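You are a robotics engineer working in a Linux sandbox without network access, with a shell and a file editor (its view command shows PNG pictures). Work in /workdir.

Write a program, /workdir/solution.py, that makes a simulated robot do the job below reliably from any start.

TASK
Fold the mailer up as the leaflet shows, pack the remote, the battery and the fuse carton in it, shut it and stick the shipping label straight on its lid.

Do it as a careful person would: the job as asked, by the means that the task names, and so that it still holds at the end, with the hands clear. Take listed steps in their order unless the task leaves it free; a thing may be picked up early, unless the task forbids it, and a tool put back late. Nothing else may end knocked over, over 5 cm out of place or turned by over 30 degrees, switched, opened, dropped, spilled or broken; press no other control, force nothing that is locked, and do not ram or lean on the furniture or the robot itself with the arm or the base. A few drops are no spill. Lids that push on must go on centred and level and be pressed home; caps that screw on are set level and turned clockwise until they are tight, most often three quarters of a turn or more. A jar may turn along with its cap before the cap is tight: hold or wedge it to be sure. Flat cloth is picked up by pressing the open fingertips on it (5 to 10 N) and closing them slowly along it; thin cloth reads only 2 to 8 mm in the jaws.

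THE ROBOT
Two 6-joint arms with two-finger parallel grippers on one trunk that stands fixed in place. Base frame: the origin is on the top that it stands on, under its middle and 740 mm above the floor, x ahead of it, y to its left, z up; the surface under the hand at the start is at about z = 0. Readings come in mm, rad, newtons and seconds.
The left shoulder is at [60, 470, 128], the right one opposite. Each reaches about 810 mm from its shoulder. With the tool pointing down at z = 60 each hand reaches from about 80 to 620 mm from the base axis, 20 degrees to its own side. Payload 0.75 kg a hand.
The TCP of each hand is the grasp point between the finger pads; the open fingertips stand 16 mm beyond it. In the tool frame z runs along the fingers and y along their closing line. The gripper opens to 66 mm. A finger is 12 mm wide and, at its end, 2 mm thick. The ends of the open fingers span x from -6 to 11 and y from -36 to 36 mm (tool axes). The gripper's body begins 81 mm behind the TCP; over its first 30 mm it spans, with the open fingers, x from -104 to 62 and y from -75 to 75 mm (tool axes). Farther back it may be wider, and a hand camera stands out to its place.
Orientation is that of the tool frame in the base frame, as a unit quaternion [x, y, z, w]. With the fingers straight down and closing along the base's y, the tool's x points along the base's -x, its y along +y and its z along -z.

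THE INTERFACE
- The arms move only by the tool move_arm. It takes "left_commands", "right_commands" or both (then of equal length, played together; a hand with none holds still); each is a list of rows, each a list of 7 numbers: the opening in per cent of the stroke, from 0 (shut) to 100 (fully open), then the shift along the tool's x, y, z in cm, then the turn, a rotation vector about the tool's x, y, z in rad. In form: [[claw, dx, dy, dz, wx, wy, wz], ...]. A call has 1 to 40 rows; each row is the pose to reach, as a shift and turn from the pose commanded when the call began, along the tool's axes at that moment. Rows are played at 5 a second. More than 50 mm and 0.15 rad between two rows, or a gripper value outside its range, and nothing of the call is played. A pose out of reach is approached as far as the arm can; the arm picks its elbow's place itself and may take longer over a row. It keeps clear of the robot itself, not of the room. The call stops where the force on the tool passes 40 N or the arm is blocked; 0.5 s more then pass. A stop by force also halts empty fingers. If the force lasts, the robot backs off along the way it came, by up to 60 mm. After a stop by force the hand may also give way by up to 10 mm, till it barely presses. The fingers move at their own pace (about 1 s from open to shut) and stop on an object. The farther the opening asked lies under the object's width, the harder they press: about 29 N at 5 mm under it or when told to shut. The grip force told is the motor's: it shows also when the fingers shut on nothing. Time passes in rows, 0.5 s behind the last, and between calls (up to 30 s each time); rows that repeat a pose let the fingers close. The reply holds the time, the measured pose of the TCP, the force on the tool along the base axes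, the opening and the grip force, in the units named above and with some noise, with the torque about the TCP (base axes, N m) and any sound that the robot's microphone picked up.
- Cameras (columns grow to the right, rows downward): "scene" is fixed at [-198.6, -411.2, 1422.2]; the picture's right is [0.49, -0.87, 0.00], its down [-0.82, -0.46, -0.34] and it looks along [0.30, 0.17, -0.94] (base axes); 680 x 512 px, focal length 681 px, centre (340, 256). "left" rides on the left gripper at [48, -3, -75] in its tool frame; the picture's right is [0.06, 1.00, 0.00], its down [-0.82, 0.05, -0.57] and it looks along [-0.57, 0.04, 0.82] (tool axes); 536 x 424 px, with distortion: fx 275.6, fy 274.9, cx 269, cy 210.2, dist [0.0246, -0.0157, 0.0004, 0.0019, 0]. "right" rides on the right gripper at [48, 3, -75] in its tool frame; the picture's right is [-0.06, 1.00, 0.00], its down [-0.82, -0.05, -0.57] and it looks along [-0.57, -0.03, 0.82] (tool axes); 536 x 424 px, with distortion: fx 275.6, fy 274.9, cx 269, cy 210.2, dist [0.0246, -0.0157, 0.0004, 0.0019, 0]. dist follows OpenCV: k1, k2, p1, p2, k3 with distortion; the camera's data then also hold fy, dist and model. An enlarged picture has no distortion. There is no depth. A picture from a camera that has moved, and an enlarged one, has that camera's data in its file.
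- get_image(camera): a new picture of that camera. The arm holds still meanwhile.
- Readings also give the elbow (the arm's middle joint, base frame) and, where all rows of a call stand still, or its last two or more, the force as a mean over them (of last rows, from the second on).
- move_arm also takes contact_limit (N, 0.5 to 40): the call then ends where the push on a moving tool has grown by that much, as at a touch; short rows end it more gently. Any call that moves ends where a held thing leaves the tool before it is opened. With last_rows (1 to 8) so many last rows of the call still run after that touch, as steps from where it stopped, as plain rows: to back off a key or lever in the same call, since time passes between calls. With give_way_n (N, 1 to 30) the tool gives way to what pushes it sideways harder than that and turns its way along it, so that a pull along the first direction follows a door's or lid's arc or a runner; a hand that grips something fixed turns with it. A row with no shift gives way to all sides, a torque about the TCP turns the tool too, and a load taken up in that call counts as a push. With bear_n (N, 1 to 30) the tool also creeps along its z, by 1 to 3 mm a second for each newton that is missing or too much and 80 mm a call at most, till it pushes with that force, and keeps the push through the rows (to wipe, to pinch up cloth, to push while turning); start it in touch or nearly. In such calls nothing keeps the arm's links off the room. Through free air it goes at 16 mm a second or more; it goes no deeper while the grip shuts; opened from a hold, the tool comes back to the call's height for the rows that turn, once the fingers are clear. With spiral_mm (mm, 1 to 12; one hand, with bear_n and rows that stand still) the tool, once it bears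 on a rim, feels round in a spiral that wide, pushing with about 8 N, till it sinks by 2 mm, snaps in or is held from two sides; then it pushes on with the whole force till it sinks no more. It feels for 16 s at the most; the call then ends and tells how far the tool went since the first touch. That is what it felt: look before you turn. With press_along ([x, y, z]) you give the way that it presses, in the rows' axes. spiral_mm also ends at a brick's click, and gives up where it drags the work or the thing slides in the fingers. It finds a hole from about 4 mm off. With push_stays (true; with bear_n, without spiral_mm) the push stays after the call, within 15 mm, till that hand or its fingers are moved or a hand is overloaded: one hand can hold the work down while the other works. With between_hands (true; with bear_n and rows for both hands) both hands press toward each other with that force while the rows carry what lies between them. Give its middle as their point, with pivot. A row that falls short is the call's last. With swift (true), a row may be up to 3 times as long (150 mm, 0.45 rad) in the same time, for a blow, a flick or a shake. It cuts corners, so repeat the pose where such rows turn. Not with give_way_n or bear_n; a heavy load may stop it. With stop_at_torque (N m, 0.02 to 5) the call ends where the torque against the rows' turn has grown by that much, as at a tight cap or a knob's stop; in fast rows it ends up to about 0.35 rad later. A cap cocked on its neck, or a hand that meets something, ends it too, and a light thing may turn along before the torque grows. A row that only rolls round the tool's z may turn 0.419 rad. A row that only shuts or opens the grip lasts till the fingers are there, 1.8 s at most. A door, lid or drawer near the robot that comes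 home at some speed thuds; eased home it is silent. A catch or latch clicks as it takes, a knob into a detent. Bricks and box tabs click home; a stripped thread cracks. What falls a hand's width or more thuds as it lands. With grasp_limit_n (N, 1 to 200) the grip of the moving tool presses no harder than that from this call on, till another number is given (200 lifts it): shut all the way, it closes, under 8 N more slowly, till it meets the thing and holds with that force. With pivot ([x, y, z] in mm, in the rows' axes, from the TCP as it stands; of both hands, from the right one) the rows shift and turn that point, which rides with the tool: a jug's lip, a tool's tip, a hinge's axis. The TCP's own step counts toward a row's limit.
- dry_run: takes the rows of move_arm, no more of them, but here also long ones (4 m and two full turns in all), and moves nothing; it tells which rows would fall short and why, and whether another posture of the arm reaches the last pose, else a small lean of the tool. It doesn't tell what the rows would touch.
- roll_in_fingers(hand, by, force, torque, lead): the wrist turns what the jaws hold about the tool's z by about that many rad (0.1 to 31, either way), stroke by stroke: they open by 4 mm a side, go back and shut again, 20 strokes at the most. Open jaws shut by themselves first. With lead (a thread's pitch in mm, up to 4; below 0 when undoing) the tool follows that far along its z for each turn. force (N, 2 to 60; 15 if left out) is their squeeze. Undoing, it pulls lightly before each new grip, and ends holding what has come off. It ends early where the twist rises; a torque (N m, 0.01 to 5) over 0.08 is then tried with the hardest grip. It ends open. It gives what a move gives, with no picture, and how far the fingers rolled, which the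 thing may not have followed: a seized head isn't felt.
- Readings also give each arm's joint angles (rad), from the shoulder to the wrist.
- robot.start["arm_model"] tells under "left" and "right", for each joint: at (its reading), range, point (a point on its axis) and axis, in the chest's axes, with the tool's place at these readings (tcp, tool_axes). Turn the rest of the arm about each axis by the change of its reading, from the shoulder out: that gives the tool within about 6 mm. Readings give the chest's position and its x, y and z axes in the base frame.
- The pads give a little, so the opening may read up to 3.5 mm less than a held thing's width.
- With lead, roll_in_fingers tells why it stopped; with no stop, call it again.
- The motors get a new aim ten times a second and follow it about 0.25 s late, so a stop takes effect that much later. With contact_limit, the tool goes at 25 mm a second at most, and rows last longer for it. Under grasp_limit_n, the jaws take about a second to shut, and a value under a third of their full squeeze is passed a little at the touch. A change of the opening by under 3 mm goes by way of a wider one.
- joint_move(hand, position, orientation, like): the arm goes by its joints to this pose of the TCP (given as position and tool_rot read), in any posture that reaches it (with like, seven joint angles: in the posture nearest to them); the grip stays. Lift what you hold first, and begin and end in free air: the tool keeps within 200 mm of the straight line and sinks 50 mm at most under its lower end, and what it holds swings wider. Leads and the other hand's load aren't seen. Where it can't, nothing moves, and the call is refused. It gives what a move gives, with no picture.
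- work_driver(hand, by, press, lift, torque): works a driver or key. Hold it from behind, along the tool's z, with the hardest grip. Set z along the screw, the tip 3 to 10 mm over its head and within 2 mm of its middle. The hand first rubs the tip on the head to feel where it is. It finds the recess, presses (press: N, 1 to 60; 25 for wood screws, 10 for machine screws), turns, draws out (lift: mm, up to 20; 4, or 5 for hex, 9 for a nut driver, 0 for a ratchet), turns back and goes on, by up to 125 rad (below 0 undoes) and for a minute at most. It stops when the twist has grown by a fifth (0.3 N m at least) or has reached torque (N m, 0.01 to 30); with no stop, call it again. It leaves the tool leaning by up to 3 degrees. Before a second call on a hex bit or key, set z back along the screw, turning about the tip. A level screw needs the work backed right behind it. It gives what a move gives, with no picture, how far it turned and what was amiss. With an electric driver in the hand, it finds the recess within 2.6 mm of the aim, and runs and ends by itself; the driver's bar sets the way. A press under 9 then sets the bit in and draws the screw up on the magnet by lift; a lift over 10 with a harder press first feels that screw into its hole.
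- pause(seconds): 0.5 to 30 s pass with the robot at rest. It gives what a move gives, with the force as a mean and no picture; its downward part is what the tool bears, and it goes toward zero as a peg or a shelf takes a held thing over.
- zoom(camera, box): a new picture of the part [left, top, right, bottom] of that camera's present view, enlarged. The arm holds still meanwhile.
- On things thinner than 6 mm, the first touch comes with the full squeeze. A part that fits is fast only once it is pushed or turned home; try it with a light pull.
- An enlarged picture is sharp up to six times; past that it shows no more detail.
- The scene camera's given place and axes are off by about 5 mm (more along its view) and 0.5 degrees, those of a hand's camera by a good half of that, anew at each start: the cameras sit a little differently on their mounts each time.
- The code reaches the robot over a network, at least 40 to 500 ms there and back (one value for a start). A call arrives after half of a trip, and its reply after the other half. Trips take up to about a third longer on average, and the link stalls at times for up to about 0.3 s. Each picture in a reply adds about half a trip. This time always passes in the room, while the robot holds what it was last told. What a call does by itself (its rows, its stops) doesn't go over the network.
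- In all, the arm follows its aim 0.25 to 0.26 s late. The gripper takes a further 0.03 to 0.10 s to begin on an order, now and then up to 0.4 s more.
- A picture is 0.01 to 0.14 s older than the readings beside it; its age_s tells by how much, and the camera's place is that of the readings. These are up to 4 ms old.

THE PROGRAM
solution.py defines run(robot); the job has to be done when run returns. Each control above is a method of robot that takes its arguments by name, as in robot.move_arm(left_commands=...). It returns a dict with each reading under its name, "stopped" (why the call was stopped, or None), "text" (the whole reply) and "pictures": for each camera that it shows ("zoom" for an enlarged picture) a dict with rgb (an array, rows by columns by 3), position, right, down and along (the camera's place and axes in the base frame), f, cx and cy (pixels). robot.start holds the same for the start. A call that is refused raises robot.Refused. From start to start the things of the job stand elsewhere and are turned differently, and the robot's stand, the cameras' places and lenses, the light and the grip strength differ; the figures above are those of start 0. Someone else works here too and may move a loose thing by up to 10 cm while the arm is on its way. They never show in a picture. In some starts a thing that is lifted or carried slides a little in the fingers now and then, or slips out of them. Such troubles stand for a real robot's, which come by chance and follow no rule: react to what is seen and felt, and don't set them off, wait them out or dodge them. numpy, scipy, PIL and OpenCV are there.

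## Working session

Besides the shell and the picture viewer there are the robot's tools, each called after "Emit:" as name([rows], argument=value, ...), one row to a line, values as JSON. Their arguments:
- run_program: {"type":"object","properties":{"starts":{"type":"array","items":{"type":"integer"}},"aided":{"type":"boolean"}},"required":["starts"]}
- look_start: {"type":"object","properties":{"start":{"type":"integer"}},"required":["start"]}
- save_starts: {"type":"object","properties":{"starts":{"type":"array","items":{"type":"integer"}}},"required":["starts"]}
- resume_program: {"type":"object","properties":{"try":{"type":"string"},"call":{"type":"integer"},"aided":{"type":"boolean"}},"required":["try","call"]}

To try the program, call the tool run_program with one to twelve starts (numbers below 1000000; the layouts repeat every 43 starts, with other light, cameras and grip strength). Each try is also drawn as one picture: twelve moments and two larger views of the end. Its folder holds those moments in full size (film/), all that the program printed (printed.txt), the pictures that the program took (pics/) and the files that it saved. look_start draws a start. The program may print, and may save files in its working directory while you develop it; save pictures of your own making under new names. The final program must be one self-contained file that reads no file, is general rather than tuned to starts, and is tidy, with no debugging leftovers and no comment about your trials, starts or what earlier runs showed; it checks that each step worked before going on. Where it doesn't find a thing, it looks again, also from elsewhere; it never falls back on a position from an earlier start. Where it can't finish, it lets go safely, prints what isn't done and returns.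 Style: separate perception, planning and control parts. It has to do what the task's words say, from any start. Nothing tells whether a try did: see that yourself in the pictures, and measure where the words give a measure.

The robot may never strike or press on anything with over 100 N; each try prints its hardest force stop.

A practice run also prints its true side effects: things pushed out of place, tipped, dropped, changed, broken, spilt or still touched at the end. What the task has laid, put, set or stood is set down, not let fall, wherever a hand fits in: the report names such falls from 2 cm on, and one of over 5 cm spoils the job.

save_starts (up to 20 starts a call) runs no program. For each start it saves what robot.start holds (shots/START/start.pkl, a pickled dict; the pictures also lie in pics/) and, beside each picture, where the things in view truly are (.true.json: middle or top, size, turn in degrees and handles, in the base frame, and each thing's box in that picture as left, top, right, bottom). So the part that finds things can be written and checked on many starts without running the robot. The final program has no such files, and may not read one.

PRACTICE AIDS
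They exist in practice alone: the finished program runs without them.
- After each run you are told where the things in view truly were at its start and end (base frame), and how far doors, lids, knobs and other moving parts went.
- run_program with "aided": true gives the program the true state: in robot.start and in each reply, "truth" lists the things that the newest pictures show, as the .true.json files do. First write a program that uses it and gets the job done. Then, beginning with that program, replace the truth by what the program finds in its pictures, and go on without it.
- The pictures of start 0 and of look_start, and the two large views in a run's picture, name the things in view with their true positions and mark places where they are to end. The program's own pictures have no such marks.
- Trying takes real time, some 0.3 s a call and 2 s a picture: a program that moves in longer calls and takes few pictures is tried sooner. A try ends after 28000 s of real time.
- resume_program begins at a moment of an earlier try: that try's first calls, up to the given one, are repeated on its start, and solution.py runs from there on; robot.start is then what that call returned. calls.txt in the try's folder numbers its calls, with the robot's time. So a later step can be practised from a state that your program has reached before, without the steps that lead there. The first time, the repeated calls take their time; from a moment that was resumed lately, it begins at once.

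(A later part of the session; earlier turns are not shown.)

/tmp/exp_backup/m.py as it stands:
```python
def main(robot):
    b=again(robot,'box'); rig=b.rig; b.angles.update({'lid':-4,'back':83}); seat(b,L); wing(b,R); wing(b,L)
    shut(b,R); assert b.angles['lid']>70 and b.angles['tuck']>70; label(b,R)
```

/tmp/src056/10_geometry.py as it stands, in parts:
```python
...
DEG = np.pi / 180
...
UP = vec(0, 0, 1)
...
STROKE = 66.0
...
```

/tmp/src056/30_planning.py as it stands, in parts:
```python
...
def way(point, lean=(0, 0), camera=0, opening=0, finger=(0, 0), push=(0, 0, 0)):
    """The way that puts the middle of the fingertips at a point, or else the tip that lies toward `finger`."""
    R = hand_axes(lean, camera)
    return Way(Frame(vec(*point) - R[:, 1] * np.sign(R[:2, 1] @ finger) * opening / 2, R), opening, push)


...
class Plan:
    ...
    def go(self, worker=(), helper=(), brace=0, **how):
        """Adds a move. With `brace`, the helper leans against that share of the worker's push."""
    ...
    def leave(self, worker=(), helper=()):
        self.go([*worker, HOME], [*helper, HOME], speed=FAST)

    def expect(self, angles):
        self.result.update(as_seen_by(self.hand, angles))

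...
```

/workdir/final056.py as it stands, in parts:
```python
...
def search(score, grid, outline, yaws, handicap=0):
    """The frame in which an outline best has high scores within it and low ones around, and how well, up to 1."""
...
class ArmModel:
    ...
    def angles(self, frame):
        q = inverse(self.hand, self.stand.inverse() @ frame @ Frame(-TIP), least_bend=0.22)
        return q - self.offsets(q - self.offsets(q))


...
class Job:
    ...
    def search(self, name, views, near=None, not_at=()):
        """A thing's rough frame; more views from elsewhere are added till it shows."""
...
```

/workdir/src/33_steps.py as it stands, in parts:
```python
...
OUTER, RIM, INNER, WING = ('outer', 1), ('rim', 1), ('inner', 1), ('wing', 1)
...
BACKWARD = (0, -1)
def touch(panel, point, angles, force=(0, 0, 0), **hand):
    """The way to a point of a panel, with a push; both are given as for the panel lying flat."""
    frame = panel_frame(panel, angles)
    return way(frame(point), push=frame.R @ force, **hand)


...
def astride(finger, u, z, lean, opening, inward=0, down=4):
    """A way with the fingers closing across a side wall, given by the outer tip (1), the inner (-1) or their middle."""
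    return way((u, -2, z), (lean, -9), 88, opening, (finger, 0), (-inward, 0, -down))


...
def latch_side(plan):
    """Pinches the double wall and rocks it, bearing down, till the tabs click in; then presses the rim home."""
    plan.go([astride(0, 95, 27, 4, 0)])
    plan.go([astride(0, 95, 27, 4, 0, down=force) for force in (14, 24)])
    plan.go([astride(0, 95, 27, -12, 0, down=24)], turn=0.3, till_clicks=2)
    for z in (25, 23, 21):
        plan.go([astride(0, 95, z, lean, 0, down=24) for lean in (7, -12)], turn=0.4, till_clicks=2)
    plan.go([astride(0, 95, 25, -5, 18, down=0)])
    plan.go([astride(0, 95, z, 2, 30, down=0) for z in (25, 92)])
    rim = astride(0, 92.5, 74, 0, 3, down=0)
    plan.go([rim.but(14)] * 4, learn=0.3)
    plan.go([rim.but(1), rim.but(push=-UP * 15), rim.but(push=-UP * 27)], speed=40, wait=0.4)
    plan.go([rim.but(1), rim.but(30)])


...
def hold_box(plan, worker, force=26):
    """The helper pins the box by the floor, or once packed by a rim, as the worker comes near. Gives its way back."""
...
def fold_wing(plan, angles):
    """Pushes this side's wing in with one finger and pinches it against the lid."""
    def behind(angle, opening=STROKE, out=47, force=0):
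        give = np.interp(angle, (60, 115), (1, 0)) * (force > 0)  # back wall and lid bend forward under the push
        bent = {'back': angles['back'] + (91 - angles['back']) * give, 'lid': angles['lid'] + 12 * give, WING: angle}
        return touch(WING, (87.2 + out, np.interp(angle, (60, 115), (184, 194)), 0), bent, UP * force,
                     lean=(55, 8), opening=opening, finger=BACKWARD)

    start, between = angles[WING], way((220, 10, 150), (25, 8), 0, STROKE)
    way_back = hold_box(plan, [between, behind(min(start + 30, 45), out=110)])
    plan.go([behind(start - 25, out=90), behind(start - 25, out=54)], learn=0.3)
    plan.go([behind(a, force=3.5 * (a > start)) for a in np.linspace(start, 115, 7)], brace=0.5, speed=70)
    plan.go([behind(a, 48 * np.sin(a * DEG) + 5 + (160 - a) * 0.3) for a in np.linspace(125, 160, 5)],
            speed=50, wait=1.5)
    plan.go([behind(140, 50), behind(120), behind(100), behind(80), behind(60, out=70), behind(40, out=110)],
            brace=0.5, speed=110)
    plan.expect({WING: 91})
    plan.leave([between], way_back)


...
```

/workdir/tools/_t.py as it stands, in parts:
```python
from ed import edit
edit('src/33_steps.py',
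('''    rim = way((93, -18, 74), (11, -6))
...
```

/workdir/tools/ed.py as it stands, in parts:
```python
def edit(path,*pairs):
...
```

View /tmp/a.png

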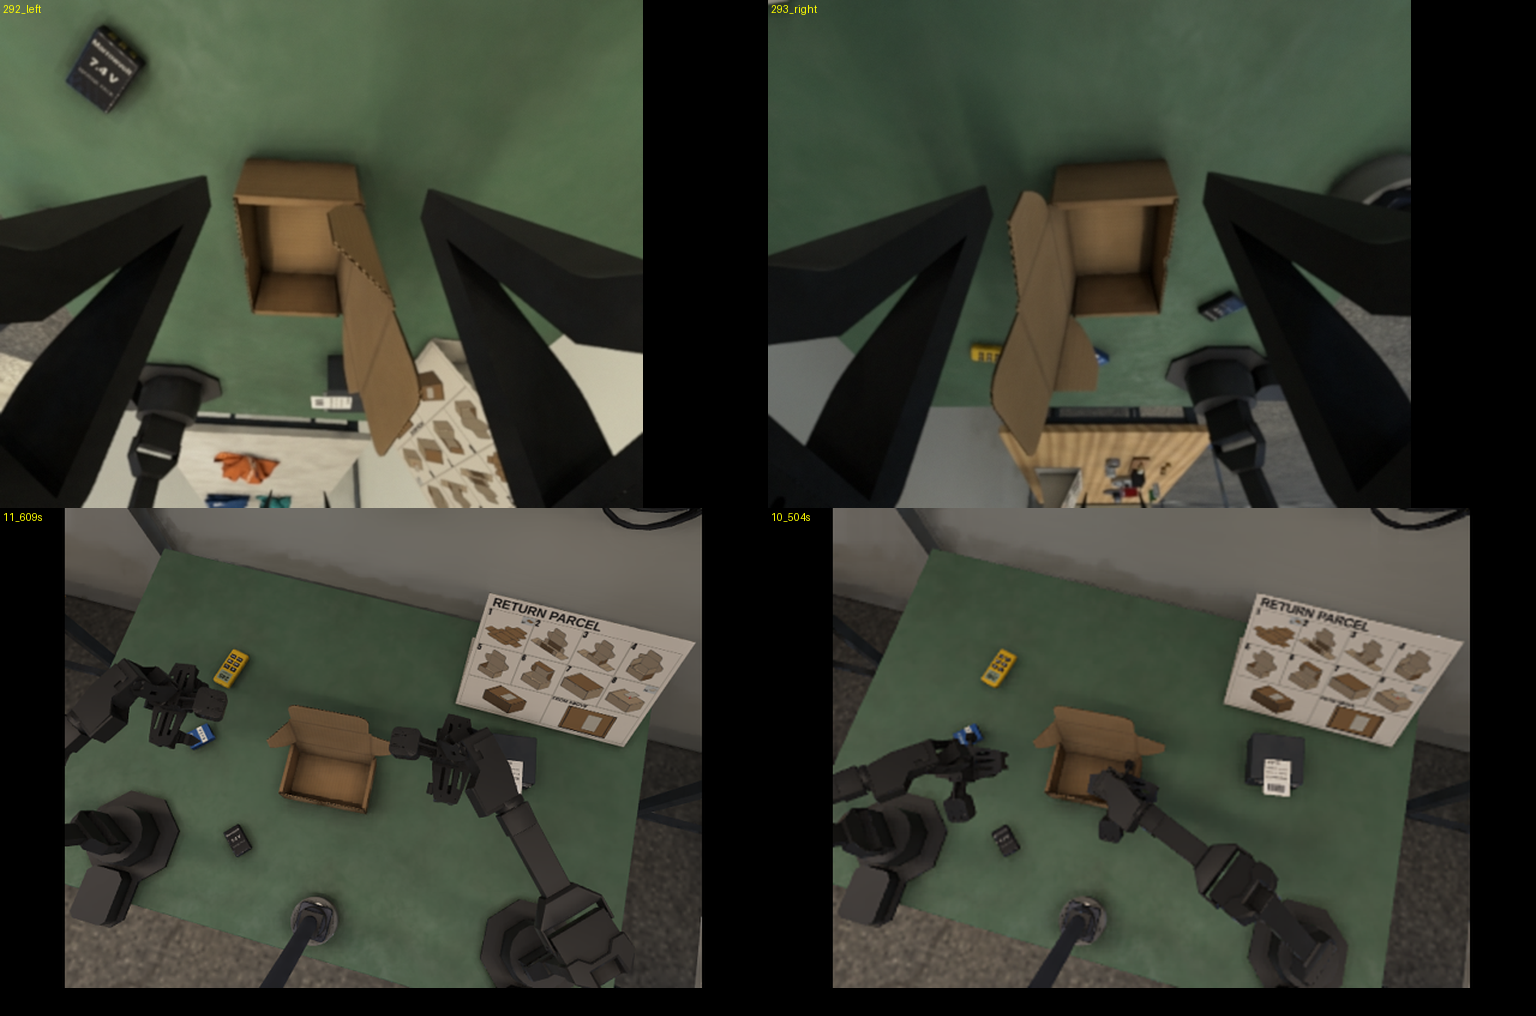

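```bash
cd /workdir; for r in runs/05[57]_start*; do echo -n "${r#runs/}: "; grep "^#.*fold_wing" $r/moves.txt | head -4 | python3 -c "
import sys,re
for l in sys.stdin:
    a,b=l.split('|'); print(re.findall(r'[lr]\[[^]]*\]',a)[0], *re.findall(r'\b(?:wL|L|B)-?\d+',b),end=' ; ')
"; grep -h "^calib" $r/out.txt | tail -1 | grep -o "gauge.*"; done 2>&1 | cut -c1-220; grep -n "'wing'" src/10_geometry.py | head
```

```text
055_start389: l[-137 116 122] B87 wL10 ; l[-66 57 135] B91 L-5 wL123 ; l[-43 58 135] B91 L-4 wL165 ; l[-170 30 126] B91 wL92 ; gauge (2,-2,0.1)
055_start393: l[-137 114 120] B86 wL10 ; l[-65 58 135] L-5 B91 wL124 ; l[-42 62 135] L-4 B91 wL170 ; l[-170 31 127] B91 wL95 ; gauge (-3,-2,0.3)
055_start396: l[-139 111 127] B86 wL11 ; l[-64 59 135] B91 L-5 wL126 ; l[-42 64 135] B91 L-5 wL172 ; l[-170 32 125] B91 wL95 ; gauge (3,-1,-0.3)
055_start398: l[-137 114 123] B87 wL9 ; l[-66 55 134] B91 L-5 wL120 ; l[-44 58 135] B91 L-4 wL166 ; l[-170 27 126] B91 wL92 ; gauge (-2,1,0.1)
055_start400: l[-137 112 128] B86 wL8 ; l[-65 55 133] B91 L-3 wL125 ; l[-43 58 134] B91 wL169 ; l[-170 28 124] B91 wL94 ; gauge (-3,-3,0.1)
055_start402: l[-137 116 122] B87 wL10 ; l[-66 56 136] B91 L-5 wL122 ; l[-43 59 135] B91 L-4 wL169 ; l[-171 30 126] B91 wL94 ; gauge (5,-3,-0.5)
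055_start407: l[-137 114 122] B86 wL12 ; l[-66 58 136] L-5 B91 wL123 ; l[-42 61 137] L-4 B91 wL167 ; l[-171 31 128] B91 wL94 ; gauge (2,-3,-0.4)
055_start408: l[-136 126 122] B84 wL6 ; l[-65 63 137] B91 L-5 wL128 ; l[-43 66 137] B90 L-5 wL172 ; l[-171 36 128] B90 wL96 ; gauge (3,1,0.0)
055_start411: l[-138 116 123] B86 wL11 ; l[-66 58 135] B91 L-5 wL122 ; l[-43 63 136] B91 L-4 wL170 ; l[-170 31 126] B91 wL94 ; gauge (-1,1,0.0)
055_start412: l[-138 111 129] B87 wL12 ; l[-65 56 132] L-5 B91 wL122 ; l[-44 59 134] L-4 B91 wL166 ; l[-170 29 123] B91 wL92 ; gauge (-10,2,1.0)
055_start426: l[-137 123 121] B84 wL8 ; l[-67 62 136] L-5 B90 wL124 ; l[-43 65 136] L-4 B90 wL171 ; l[-171 34 128] B90 wL94 ; gauge (-3,-1,0.2)
055_start427: l[-137 120 122] B84 wL10 ; l[-64 64 138] L-5 B91 wL127 ; l[-42 67 137] B90 L-5 wL172 ; l[-170 35 128] B90 wL96 ; gauge (1,4,-0.3)
057_start431: l[-136 84 124] B84 wL50 ; l[-65 60 138] L-5 B84 wL60 ; l[-44 66 136] B84 wL35 ; l[-170 36 128] B84 wL48 ; gauge (5,-5,-0.2)
057_start433: l[-136 124 122] B84 wL8 ; l[-65 63 138] B91 L-5 wL127 ; l[-43 65 138] B91 L-5 wL172 ; l[-171 34 128] B91 wL96 ; gauge (4,-3,-0.1)
057_start434: l[-138 114 125] B86 wL10 ; l[-66 59 134] B91 L-5 wL124 ; l[-43 63 134] B91 L-4 wL171 ; l[-170 31 126] B91 wL95 ; gauge (1,0,-0.4)
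057_start438: l[-138 111 124] B86 wL7 ; l[-65 56 133] B91 L-3 wL127 ; l[-43 60 134] B91 wL170 ; l[-171 29 125] B91 wL95 ; gauge (4,-3,-0.2)
057_start442: l[-136 114 122] B86 L3 wL7 ; l[-66 53 132] B91 wL122 ; l[-43 57 134] B91 wL167 ; l[-171 27 122] B91 wL92 ; gauge (-0,-1,-0.2)
057_start446: l[-136 118 121] B85 wL9 ; l[-65 59 136] B91 L-5 wL126 ; l[-42 62 136] B91 L-4 wL172 ; l[-171 32 127] B91 wL96 ; gauge (1,1,0.4)
057_start447: l[-136 115 123] B87 wL10 ; l[-66 56 135] B91 L-5 wL123 ; l[-43 59 135] B91 L-3 wL167 ; l[-170 29 125] B91 wL92 ; gauge (7,-4,-0.3)
057_start449: l[-137 114 121] B85 wL9 ; l[-66 55 134] B91 wL124 ; l[-43 59 135] B91 wL169 ; l[-171 30 126] B91 wL95 ; gauge (2,-0,-0.2)
057_start452: l[-136 118 120] B85 wL10 ; l[-66 58 136] L-5 B91 wL123 ; l[-43 61 136] L-4 B91 wL167 ; l[-170 32 127] B91 wL94 ; gauge (4,-4,-0.5)
057_start456: l[-137 115 122] B86 wL10 ; l[-65 56 136] B91 L-5 wL122 ; l[-43 59 136] B91 L-4 wL167 ; l[-170 28 124] B91 wL93 ; gauge (0,-2,-0.0)
057_start462: l[-137 111 123] B87 wL11 ; l[-65 55 134] B91 L-5 wL123 ; l[-43 59 135] B91 L-4 wL168 ; l[-170 29 123] B91 wL94 ; gauge (3,6,-0.3)
057_start463: l[-137 115 123] B86 wL11 ; l[-65 59 137] B91 L-5 wL126 ; l[-43 61 135] B91 L-4 wL169 ; l[-171 29 127] B91 wL94 ; gauge (2,5,-0.2)
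204:                ('wing', 'lid', 87.2, wing)):
```

```bash
cd /workdir; cat exp/m1.py; cat exp/m.py; cat exp/m0.py; for r in runs/057_start*; do echo -n "${r#runs/}: "; grep "^#.*latch_side" $r/moves.txt | python3 -c "
import sys,re
L=[l for l in sys.stdin]
lines=sorted({int(re.search(r'latch_side:(\d+)',l)[1]) for l in L})
for l in L:
    n=int(re.search(r'latch_side:(\d+)',l)[1])
    if n in lines[-3:]:
        a,b=l.split('|'); m=[x for x in re.findall(r'[lr]\[[^]]*\]',a) if abs(abs(float(x[2:].split()[0]))-92)<9]
        h=m[0][0].upper() if m else '?'
        print((m[0] if m else '') if n==lines[-2] else '', *re.findall(r'\b(?:r%s|t)-?[1-9]\d*'%h,b),end=' ;'+('  ||' if n==lines[-1] else ''))
print()
"; done 2>&1 | cut -c1-220
```

```text
RESUME, STAGES = None, 'survey set_up fold pack stick inspect'
MOST = 3

def latch_side(plan):
    """Pinches the double wall and rocks it, bearing down, till the tabs click in; then presses the rim home."""
    plan.go([astride(0, 95, 27, 4, 0)])
    plan.go([astride(0, 95, 27, 4, 0, down=force) for force in (14, 24)])
    plan.go([astride(0, 95, 27, -12, 0, down=24)], turn=0.3, till_clicks=2)
    for z in (25, 23, 21):
        plan.go([astride(0, 95, z, lean, 0, down=24) for lean in (7, -12)], turn=0.4, till_clicks=2)
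    plan.go([astride(0, 95, 25, -5, 18, down=0)])
    plan.go([astride(0, 95, z, 2, 30, down=0) for z in (25, 92)])
    rim = astride(0, 92.5 if plan.hand == HANDS[VARIANT % 2] else 91, 74, 0, 3, down=0)
    plan.go([rim.but(14)] * 4, learn=0.3)
    plan.go([rim.but(1), rim.but(push=-UP * 15), rim.but(push=-UP * 27)], speed=40, wait=0.4)
    plan.go([rim.but(1), rim.but(30)])


RESUME, STAGES = {265: ('049_start265', 429), 290: ('049_start290', 331)}, 'fold stick inspect'
MOST = 3
RESUME, STAGES = None, 'survey set_up fold pack stick inspect'
MOST = 3
057_start431:  rL78 ;l[-90 -2 74] rL83 ; rL83 ;  || rR82 ;r[94 -2 73] t1 rR90 ; rR90 ;  ||
057_start433:  rR84 ;r[92 -3 74] rR85 ; rR86 ;  || rL81 ;l[-92 -4 73] rL88 ; rL88 ;  ||
057_start434:  rL82 ;l[-93 -2 74] rL82 ; rL82 ;  || rR85 ;r[92 -3 71] rR95 ; rR95 ;  ||
057_start438:  rL82 ;l[-94 -3 74] rL85 ; rL85 ;  || rR83 ;r[92 -2 74] rR90 ; rR90 ;  ||
057_start442:  rR82 ;r[92 -2 74] rR86 ; rR86 ;  || rL84 ;l[-94 -3 74] rL86 ; rL86 ;  ||
057_start446:  rR84 ;r[92 -3 74] rR92 ; rR93 ;  || rL82 ;l[-93 -2 74] rL93 ; rL92 ;  ||
057_start447:  rR86 ;r[92 -2 75] rR91 ; rR91 ;  || rL88 ;l[-92 -3 73] rL95 ; rL94 ;  ||
057_start449:  rL82 ;l[-91 -3 74] rL92 ; rL92 ;  || rR81 ;r[94 -2 73] rR94 ; rR94 ;  ||
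057_start452:  rR83 ;r[91 -3 73] rR94 ; rR94 ;  || rL81 ;l[-93 -2 74] rL90 ; rL90 ;  ||
057_start456:  rR84 ;r[91 -3 73] rR95 ; rR94 ;  || rL83 ;l[-93 -3 73] rL95 ; rL95 ;  ||
057_start462:  rL83 ;l[-92 -3 74] rL85 ; rL85 ;  || rR83 ;r[92 -2 72] rR95 ; rR95 ;  ||
057_start463:  rL85 ;l[-92 -4 73] rL92 ; rL93 ;  || rR84 ;r[93 -3 74] rR86 ; rR86 ;  ||
```

```bash
cd /workdir; cat exp/dev2.py
```

```text
# ---------------- development only ----------------
import pickle, os, sys, time, types, traceback
np.set_printoptions(precision=1, suppress=True, linewidth=200)
TRUE_NAMES = {'front': 'front wall', 'back': 'back wall', 'lid': 'lid', 'tuck': 'tuck flap'}
for _s, _w in ((1, 'right'), (-1, 'left')):
    for _k, _n in (('outer', 'outer wall'), ('rim', 'wall top'), ('inner', 'inner wall'), ('back ear', 'back ear'), ('front ear', 'front ear'), ('wing', 'lid wing')):
        TRUE_NAMES[_k, _s] = f'{_w} {_n}'
def short(n): return n[0].upper() if isinstance(n, str) else ''.join(w[0] for w in n[0].split()) + ('R' if n[1] > 0 else 'L')
def fmt(A, lim=2.5): return ' '.join(f'{short(n)}{a:.0f}' for n, a in A.items() if abs(a) > lim)
def fpose(F): return f'({F.p[0]:.0f},{F.p[1]:.0f},{F.yaw / DEG:.1f})'
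def start_no(): return int(re.search(r'start(\d+)', os.getcwd())[1])
def true_angles(T):
    A = {}
    if 'mailer' in T and T['mailer']['tilt'] < 2:
        R = rot_z(T['mailer']['yaw'] * DEG)
        for n, child, sign in (('front', 'front ear', -1), ('back', 'back ear', 1), ('lid', 'wing', 1)):
            for s in (1, -1):
                t = T.get('mailer ' + TRUE_NAMES[child, s])
                if t: a = np.array(t['axis']) @ R * -s * sign; A[n] = np.arctan2(a[2], a[1] * sign) / DEG; A[n] += 360 * (A[n] < -90)
        if 'mailer back wall' in T: A['back'] = T['mailer back wall']['now']
        if 'lid' in A:
            if 'back' in A: A['lid'] -= A['back']
            elif 'mailer lid' in T: A['back'] = A['lid'] - T['mailer lid']['now']
            else: del A['lid']
    return {**A, **{n: T['mailer ' + w]['now'] for n, w in TRUE_NAMES.items() if 'mailer ' + w in T}}
def chain_known(n, A): n = PANELS[n][0]; return n == 'floor' or (n in A and chain_known(n, A))
def true_pose(T, A):
    P, Q = [], []
    for n, w in TRUE_NAMES.items():
        if 'mailer ' + w in T and chain_known(n, A):
            u, v = PANELS[n][1]
            if not isinstance(n, str): v = {'back ear': 95, 'front ear': -95, 'wing': 186}.get(n[0], 0)
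            P.append(panel_frame(n, A)((u, v, 1.5))[:2]); Q.append(T['mailer ' + w]['pivot'][:2])
    if 'mailer' in T:
        t = T['mailer']; F = on_table(*t['centre'][:2], t['yaw'] * DEG)
        for u in (-60, 60): P.append((u, 0)); Q.append(F((u, 0, 0))[:2])
    if len(P) < 2: return None
    P, Q = np.array(P) @ (1, 1j), np.array(Q) @ (1, 1j)
    a = np.angle(((Q - Q.mean()) * (P - P.mean()).conj()).sum()); c = Q.mean() - P.mean() * np.exp(1j * a)
    return on_table(c.real, c.imag, a)
class Spy:
    def __init__(s, robot):
        s._r, s.start, s.Refused, s.n, s.log, s.t = robot, robot.start, robot.Refused, 0, [], 0
        s.T, s.fresh, s.G = {}, {}, None; s.keep('start', {}, robot.start)
    def keep(s, name, k, r):
        new = {t['name']: t for t in r.get('truth') or []}
        if name == 'move_arm': s.fresh = {}
        s.T.update(new); s.fresh.update(new); s.t = r.get('time_s', s.t); s.last = r if 'left_force' in r else s.last
        pics = {c: {a: b for a, b in p.items() if a != 'rgb'} for c, p in r['pictures'].items()} if name in ('start', 'get_image', 'zoom') else {}
        s.log.append((s.n, name, k if name != 'move_arm' else None, {**{a: r[a] for a in r if a != 'pictures'}, 'pictures': pics}))
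    def __getattr__(s, name):
        def f(**k):
            try: r = getattr(s._r, name)(**k)
            except s.Refused as e: say('   REFUSED', name, str(e)[:150]); raise
            s.n += 1; s.keep(name, k, r)
            if name in ('move_arm', 'pause', 'joint_move'):
                extra = [l[:150] for l in r['text'].split('\n') if l and not l.startswith(('left_', 'right_', 'chest', 'time_s', 'left joints', 'right joints', 'stops so far'))]
                if extra: say('   >>', s.n, extra)
            if name == 'dry_run' and 'short' in r['text']: say('   dry', s.n, r['text'][28:130])
            return r
        return f
def say(*a):
    print(*a, file=OUT, flush=True); print(*a, file=MOVES, flush=True)
def caller():
    f = sys._getframe(2)
    while f.f_code.co_name in ('hold', 'leave', 'swing'): f = f.f_back
    return f'{f.f_code.co_name}:{f.f_lineno}'
TAGS, DATA = {}, []
_go, _move, _perform, _look, _real_fit = Plan.go, Rig.move, Rig.perform, Rig.look, fit_mailer
def go(p, *a, **k): _go(p, *a, **k); TAGS[id(p.moves[-1][1])] = (p.moves[-1], caller())
def move(rig, ways, *a, tag=None, **k):
    tag = tag or caller()
    try: _move(rig, ways, *a, **k)
    finally:
        M = JOB.mailer.frame if JOB.mailer else Frame(); o = f'#{SPY.n} {SPY.t:.0f}s {tag}'
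        for h in ways:
            arm = rig[h]; o += f' {h[0]}{M.local(arm.frame.p).round().astype(int)} e{(M.R.T @ (arm.frame.p - arm.aim.frame.p))} F{(M.R.T @ SPY.last[h + "_force"]).round().astype(int)} w{arm.width:.0f}'
        t, lab = SPY.fresh.get('mailer'), SPY.fresh.get('shipping label')
        if lab and re.search('label|peel|stick', tag): o += f" LAB{M.local(SPY.G(lab['centre'])).round().astype(int)} y{wrap(lab['yaw'] * DEG - M.yaw) / DEG:.0f} t{lab['tilt']} {lab['foot_top_z']}".replace('.0', '')
        print(re.sub(r'\[ ', '[', re.sub(' +', ' ', o)), '|', f"{t['centre']} {t['yaw']:.0f} t{t['tilt']}".replace('.0', '') if t else '', fmt(true_angles(SPY.fresh)), file=MOVES, flush=True)
def perform(rig, moves, frame=Frame()):
    return _perform(rig, [(ways, dict(how, tag=TAGS.get(id(how), (0, 'slide'))[1])) for ways, how in moves], frame)
def look(rig, hand):
    v = _look(rig, hand); v.n = SPY.n
    DATA.append(('view', SPY.n, hand, v.frame, v.q, rig[hand].mount, rig[hand].width, caller())); return v
Plan.go, Rig.move, Rig.perform, Rig.look = go, move, perform, look
def full_truth(guess):
    A = true_angles(SPY.fresh); F = true_pose(SPY.fresh, A)
    return guess.changed(SPY.G @ F, A) if F and SPY.G else None
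def fit_mailer(views, expected, before):
    t = time.process_time(); got, doubt = _real_fit(views, expected, before); true = full_truth(got)
    DATA.append(('mailer', [v.n for v in views], *(m and m.changed() for m in (expected, before, true, got)), set(true_angles(SPY.fresh))))
    o = f'  #{SPY.n} {SPY.t:.0f}s {fpose(got.frame)} d{fpose(expected.frame.inverse() @ got.frame)} ' + fmt({n: a for n, a in got.angles.items() if max(abs(a - before.angles[n]), abs(a - expected.angles[n])) > 2.5}, -1)
    if true:
        D, bad = true.frame.inverse() @ got.frame, fmt({n: a - true.angles[n] for n, a in got.angles.items() if n[0] not in ('rim', 'inner') or abs(a - true.angles[n]) > 9}, 4.5)
        if bad or np.linalg.norm(D.p) > 2 or abs(D.yaw) > 0.015: o += f' ERR{fpose(D)} ' + bad
    say(o + f' doubt{max(doubt):.2f}/{min(doubt):.2f}' * int(max(doubt) > 0.025)); return got, doubt
def off_truth(name, F):
    t = SPY.T.get('shipping label' if name == 'label' else name)
    if F is None: return 'NONE'
    if not t or not SPY.G: return fpose(F)
    D = (SPY.G @ on_table(*t['centre'][:2], t['yaw'] * DEG)).inverse() @ F
    return 'err' + fpose(on_table(*D.p[:2], D.yaw if name == 'label' else wrap(2 * D.yaw) / 2))
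def wrap_call(owner, name, after=None, before=None):
    f = getattr(owner, name) if owner else globals()[name]
    def g(*a, **k):
        if before: before(*a)
        r = f(*a, **k)
        if after: after(r, *a)
        return r
    setattr(owner, name, g) if owner else globals().__setitem__(name, g)
def gauge(r, job, views):
    F = true_pose(SPY.fresh, dict.fromkeys(PANELS, 0))
    if F: SPY.G = job.mailer.frame @ F.inverse()
    say('calib', len(job.rounds[-1]), '/', len(views), fpose(job.mailer.frame), 'gauge', F and fpose(F.inverse() @ job.mailer.frame))
def checkpoint(tag):
    robot, JOB.rig.robot = JOB.rig.robot, None
    os.makedirs('ck', exist_ok=True); d = {k: v for k, v in JOB.__dict__.items() if not callable(v) or k == 'label'}; d['rig'] = {k: v for k, v in JOB.rig.__dict__.items() if k not in ('scene', 'room')}
    if not os.path.exists('ck/fixed.pkl'):
        sc = View.__new__(View); sc.__dict__.update({k: v for k, v in JOB.rig.scene.__dict__.items() if k in ('focal', 'centre', 'dist', 'frame', 'free')})
        pickle.dump((JOB.fixed, sc), open('ck/fixed.pkl', 'wb'))
    del d['fixed']; pickle.dump((d, SPY.G, SPY.T), open(f'ck/{SPY.n}.pkl', 'wb')); JOB.rig.robot = robot
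    say(f'@{SPY.n} {tag}')
def in_box():
    F = true_pose(SPY.T, {})
    return ' '.join(f"{k[:3]}{F.local(t['centre']).round()} {wrap(t['yaw'] * DEG - F.yaw) / DEG:.0f} t{t.get('tilt')}" for k, t in SPY.T.items() if k in (*ITEMS, 'shipping label')).replace('.', '') if F else ''
wrap_call(Job, 'calibrate', gauge)
wrap_call(Job, 'survey', lambda r, j: say('survey', *(n[:3] + ' ' + off_truth(n, F) for n, F in {**j.items, 'label': j.label}.items())))
wrap_call(Job, 'do_step', before=lambda j, step: checkpoint(step.__name__))
wrap_call(Job, 'slide_to', before=lambda j, goal, *a: say('  slide to', goal * (1, 1, 1 / DEG)))
wrap_call(Job, 'count', before=lambda j, *w: w[-1] in HANDS and say('  by', w[-1], f'slack {j.best_plan(pose_of(j.mailer.frame))[0]:.0f}'))
wrap_call(Job, 'get_clear', before=lambda j: say('  GET CLEAR', j.load and j.load[1]))
for _n in ('set_up', 'pack', 'stick', 'inspect'): wrap_call(Job, _n, (lambda r, j: say('  ', in_box())) if _n == 'pack' else None, lambda j, n=_n: checkpoint(n))
wrap_call(None, 'find_thing', lambda r, v, n, near: say(f'  #{SPY.n} saw', n, off_truth(n, r)))
wrap_call(None, 'parking_place', lambda r, room, n, *a: say('  park', n, fpose(r)))
wrap_call(None, 'label_options', lambda r, *a: say('  label', r and (round(r[0][0]), r[0][1:])))
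wrap_call(None, 'find_in_box', lambda r, v, m, n: say('  in box', n, r and fpose(r)))
wrap_call(None, 'nudges', lambda r, room, n, *a: say('  nudge', n, round(r[0][0])))
wrap_call(SLABS['label'], 'fit', lambda r, v, f, *a: (DATA.append(('label', v.n, f, r)), say('  label fit', r and fpose(f.inverse() @ r))))
_run, _Job = run, Job
def limited(count): return lambda j, *w, most=None: count(j, *w, most=min(most or MOST, 3 * MOST + 2))
MOST = 2
def run(robot):
    global SPY, JOB, OUT, MOVES, Job, VARIANT
    mod = sys.modules['sol'] = types.ModuleType('sol')
    for n, c in list(globals().items()):
        if isinstance(c, type) and c.__module__ in (Spy.__module__, 'sol') and c is not Spy: c.__module__ = 'sol'; setattr(mod, c.__name__, c)
    SPY, OUT, MOVES, t0, VARIANT = Spy(robot), open('out.txt', 'w'), open('moves.txt', 'w'), time.time(), start_no()
    if RESUME:
        globals()['RESUME'] = RESUME[VARIANT] if isinstance(RESUME, dict) else RESUME
        d, SPY.G, SPY.T = pickle.load(open(f'/workdir/runs/{RESUME[0]}/ck/{RESUME[1]}.pkl', 'rb')); SPY.n = RESUME[1]
        JOB, rig = _Job.__new__(_Job), Rig.__new__(Rig); rig.__dict__.update(d['rig']); JOB.__dict__.update(d); JOB.rig, rig.robot = rig, SPY
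        JOB.fixed, rig.scene = pickle.load(open(f'/workdir/runs/{RESUME[0]}/ck/fixed.pkl', 'rb')); JOB.tries.clear(); rig.room = JOB.fixed; JOB.__dict__.setdefault('pinch', None)
        for arm in rig.arms.values():
            if not hasattr(arm, 'adrift'): arm.read(robot.start) if 'left_position' in robot.start else arm.read(SPY.pause(seconds=0.5)); arm.adrift, arm.bias = True, np.zeros(6)
    else: JOB = _Job(SPY)
    for n in ('survey', 'set_up', 'fold', 'pack', 'stick', 'inspect'):
        if n not in STAGES: setattr(JOB, n, lambda: None)
    Job = lambda robot: JOB
    _Job.count = limited(_Job.count)
    try: _run(SPY)
    except Exception: say(*[f'{f.name}:{f.lineno}' for f in traceback.extract_tb(sys.exc_info()[2])[-5:]], repr(sys.exc_info()[1])[:200]); print('CRASH')
    finally:
        Job = _Job
        say(f'END {SPY.t:.0f}s real {time.time() - t0:.0f}s', fmt(true_angles(SPY.T)), '|', in_box())
        pickle.dump((SPY.log, DATA, SPY.G), open('log.pkl', 'wb')); print('\n' * 1990)
RESUME, STAGES = None, 'survey set_up fold pack stick inspect'
```

```bash
cd /workdir; sed -n 190,212p src/10_geometry.py; tools/py.sh <<'E'
from ed import edit
edit('src/33_steps.py',
("""    def behind(angle, opening=STROKE, out=47, force=0):
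        give = np.interp(angle, (60, 115), (1, 0)) * (force > 0)  # back wall and lid bend forward under the push
""","""    def behind(angle, opening=STROKE, out=47, force=0):
        give = np.interp(angle, (60, 115), (stiff, 0)) * (force > 0)  # back wall and lid bend forward under the push
"""),
("""    start, between = angles[WING], way((220, 10, 150), (25, 8), 0, STROKE)
""","""    start, between = angles[WING], way((220, 10, 150), (25, 8), 0, STROKE)
    stiff = np.interp(start, (15, 45), (1, 0))  # a wing that has been bent before yields sooner than the lid
"""),
("""    plan.go([behind(a, force=3.5 * (a > start)) for a in np.linspace(start, 115, 7)], brace=0.5, speed=70)
""","""    plan.go([behind(a, out=42 + 5 * stiff, force=3.5 * (a > start)) for a in np.linspace(start, 115, 7)],
            brace=0.5, speed=70)
"""),
("rim = astride(0, 92.5, 74","rim = astride(0, 91.5, 74"))
E
cat > exp/m2.py <<'E'
RESUME, STAGES = None, 'survey set_up fold pack stick inspect'
MOST = 4
_fold_wing = fold_wing
def fold_wing(plan, angles):
    if sys._getframe(2).f_code.co_name != 'best_plan' or ('prebent', plan.hand) in plan.done: return _fold_wing(plan, angles)
    def behind(angle, opening=STROKE, out=47, force=0):
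        give = np.interp(angle, (60, 115), (0.5, 0)) * (force > 0)
        bent = {'back': angles['back'] + (91 - angles['back']) * give, 'lid': angles['lid'] + 12 * give, WING: angle}
        return touch(WING, (87.2 + out, np.interp(angle, (60, 115), (184, 194)), 0), bent, UP * force,
                     lean=(55, 8), opening=opening, finger=BACKWARD)
    X = (45, 55, 65, 75, 85, 95, 105, 115, 125, 137)[(VARIANT * 3 + 5 * (plan.hand == 'left')) % 10]
    start, between = angles[WING], way((220, 10, 150), (25, 8), 0, STROKE)
    way_back = hold_box(plan, [between, behind(min(start + 30, 45), out=110)])
    plan.go([behind(start - 25, out=90), behind(start - 25, out=54)], learn=0.3)
    plan.go([behind(a, force=3.5 * (a > start)) for a in np.linspace(start, min(X, 115), 7)], brace=0.5, speed=70)
    if X > 115: plan.go([behind(a, 48 * np.sin(a * DEG) + 5 + (160 - a) * 0.3) for a in np.linspace(120, X, 2)], speed=50)
    plan.go([behind(a) for a in np.linspace(X - 15, X * 0.4, 3)] + [behind(X * 0.35 - 10, out=70), behind(X * 0.25, out=110)], brace=0.5, speed=110)
    plan.expect({WING: 0.55 * X})
    plan.done.add(('prebent', plan.hand))
    plan.leave([behind(40, out=110), between], way_back)
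E
./mk.sh exp/dev2.py exp/m2.py; grep -n "class Plan" -A45 src/30_planning.py; cat tools/devtest.py; grep -n "def changed" -A8 src/*.py
```

```text
        'lid': ('back', (0, 130), (1, 0), both_halves([(87.2, 130), (87.2, 244.5)])),
        'tuck': ('lid', (0, 244.5), (1, 0),
                 both_halves([(82.2, 244.5), (82.3, 286), (81, 294.8), (76.2, 302.4), (69, 307.5), (60, 309.3)])),
    }
    ear = [(95, 62.6), (145.8, 62.6), (149.6, 66.5), (149.6, 112), (124.8, 125.7), (95, 127.6)]
    wing = [(87.2, 133), (97, 134.3), (107, 138.2), (117.3, 144.7), (128.4, 154.7), (138.7, 166.8),
            (148.7, 181.4), (148.7, 216), (87.2, 238.2)]
    for s in (1, -1):
        for name, parent, u, outline in (
                ('outer', 'floor', 98.3, [(98.3, -60.3), (169.4, -60.3), (169.4, 60.3), (98.3, 60.3)]),
                ('rim', ('outer', s), 169.4, [(169.4, -55.9), (176.2, -55.9), (176.2, 55.9), (169.4, 55.9)]),
                ('inner', ('rim', s), 176.2, [(176.2, -55.9), (244.8, -53), (244.8, 53), (176.2, 55.9)]),
                ('back ear', 'back', 95, ear),
                ('front ear', 'front', 95, [(a, -b) for a, b in reversed(ear)]),
                ('wing', 'lid', 87.2, wing)):
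            panels[name, s] = (parent, (s * u, 0), (0, -s), [(s * a, b) for a, b in outline[::s]])
    return panels


PANELS = die_line()
BLANK = np.array(both_halves([
    (0, -119), (5.5, -120.5), (9.5, -124.5), (11, -130), (95, -130), (95, -127.6), (124.8, -125.7), (149.6, -112),
    (149.6, -66.5), (145.8, -62.6), (145.8, -60.3), (169.4, -60.3), (170, -55.9), (244.8, -53), (244.8, -42.8),
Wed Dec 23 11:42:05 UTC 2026
54:class Plan:
55-    """A step's moves in the mailer's frame. The worker's and the helper's ways each have +u on their own side."""
56-
57-    def __init__(self, hand, done=()):
58-        self.hand, self.moves, self.result, self.done = hand, [], {}, set(done)
59-        self.worker = self.helper = self.pin = HOME
60-
61-    def go(self, worker=(), helper=(), brace=0, **how):
62-        """Adds a move. With `brace`, the helper leans against that share of the worker's push."""
63-        if brace:
64-            helper = [self.pin.but(push=self.pin.push + brace * w.push * (1, -1, 0)) for w in worker]
65-        self.worker, self.helper = [self.worker, *worker][-1], [self.helper, *helper][-1]
66-        ways = {hand: [w.on_side_of(hand) for w in ways]
67-                for hand, ways in ((self.hand, worker), (OTHER[self.hand], helper)) if ways}
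68-        self.moves.append((ways, how))
69-
70-    def hold(self, spot, force):
71-        """The helper, from above this spot, pins it down."""
72-        self.pin = spot.but(push=spot.push - UP * force)
73-        self.go(helper=[spot.but(12)], learn=0.4)
74-        self.go(helper=[spot.but(push=self.pin.push * share) for share in (0, 0.5, 1)], speed=50, within=9)
75-
76-    def leave(self, worker=(), helper=()):
77-        self.go([*worker, HOME], [*helper, HOME], speed=FAST)
78-
79-    def expect(self, angles):
80-        self.result.update(as_seen_by(self.hand, angles))
81-
82-    def ways(self):
83-        return {hand: [w for ways, _ in self.moves for w in ways.get(hand, ())] for hand in HANDS}
84-
85-
86-def pose_of(frame):
87-    return vec(*frame.p[:2], frame.yaw)
88-
89-
90-def carried(points, poses):
91-    """The points as each pose (x, y, yaw) on the table carries them."""
92-    flat = (points[:, 0] + 1j * points[:, 1]) * np.exp(1j * poses[:, 2:]) + poses[:, :1] + 1j * poses[:, 1:2]
93-    return np.stack(np.broadcast_arrays(flat.real, flat.imag, points[:, 2]), -1)
94-
95-
96-def undersides(points, cell=12):
97-    """Of the points over each small square of the table, the lowest."""
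98-    points = points[points[:, 2].argsort()]
99-    return points[np.unique((points[:, :2] // cell) @ (1, 1000), return_index=True)[1]]
"""runs the dev build against a replayed survey followed by a perfect fake robot, to catch crashes"""
import rep,sys,os,numpy as np
os.makedirs('/tmp/t_start22',exist_ok=True); os.chdir('/tmp/t_start22')
G={'__name__':'solution'}; exec(compile(open('/workdir/solution.py').read(),'/workdir/solution.py','exec'),G)
class R(rep.Replay):
    def next(s,name):
        if s.i+1<len(s.log): s.i+=1; return s.reply(s.i)
        r=dict(s.reply({'move_arm':14,'get_image':9,'zoom':4}[name])); r['pictures']={**r['pictures'],**s.reply(10)['pictures']}; J=G['JOB']
        for h in('left','right'):
            a=J.rig[h]; F=G['forward'](h,a.wanted); r[h+'_position']=F.p; r[h+'_tool_rot']=G['Rotation'].from_matrix(F.R).as_quat(); r[h+'_width']=a.aim.opening+2
        return r
R.joint_move=lambda s,**k:{**s.reply(0),'stopped':None}
R.dry_run=lambda s,**k:{'text':'','pictures':{}}
G['SLABS']['label'].fit=lambda v,f,r:f if r[0]==12 or G['JOB'].tries['lay the label',] else None
G['_real_fit']=lambda v,e,b:(e,[0])
G['search_thing_']=G['search_thing']
G['find_thing']=lambda v,n,near:G['JOB'].label if n=='label' else G['JOB'].items[n]
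G['run'](R('032_start22'))
print(open('out.txt').read()[-900:])
src/10_geometry.py:241:    def changed(self, frame=None, angles=(), done=()):
src/10_geometry.py-242-        return Mailer(frame or self.frame, {**self.angles, **dict(angles)}, self.done | set(done))
src/10_geometry.py-243-
src/10_geometry.py-244-    def points(self):
src/10_geometry.py-245-        """Points on the rims of all panels, in the mailer's own frame."""
src/10_geometry.py-246-        return np.concatenate([panel_frame(name, self.angles)(rim) for name, rim in PANEL_RIMS.items()])
src/10_geometry.py-247-
src/10_geometry.py-248-
src/10_geometry.py-249-def as_seen_by(hand, angles):
```

```bash
cd /workdir/tools; time python3 devtest.py 2>&1 | grep -v '^$' | tail -12; grep -c fold_wing /tmp/t_start22/out.txt; cd ..
```

```text
  #395 14s (285,0,-97.0) d(0,0,0.0) L76 T98 ERR(45,-2,-7.6) F86 B86 L76 oR90 rR87 iR93 beR90 oL90 rL87 iL93 beL90 feL90 wL91
@395 press_lid
  by right slack 84
  #404 14s (285,0,-97.0) d(0,0,0.0) L95 T84 ERR(45,-2,-7.6) F86 B86 L95 oR90 rR87 iR93 beR90 oL90 rL87 iL93 beL90 feL90 wL91
@404 stick
  label (6, ('right', (52, -45, 0), 1))
  #431 14s (285,0,-97.0) d(0,0,0.0)  ERR(45,-2,-7.6) F86 B86 L95 oR90 rR87 iR93 beR90 oL90 rL87 iL93 beL90 feL90 wL91
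@432 press_label
  by right slack 84
  #442 14s (285,0,-97.0) d(0,0,0.0)  ERR(45,-2,-7.6) F86 B86 L95 oR90 rR87 iR93 beR90 oL90 rL87 iL93 beL90 feL90 wL91
@442 inspect
END 14s real 59s  | rem[-221  251    8] 164 t0 bat[-345   31    8] -37 t0 fus[-231 -124    8] 40 t0 shi[410 -20  75] 18 t0
4
real	1m0.137s
user	0m57.618s
sys	0m2.126s
```

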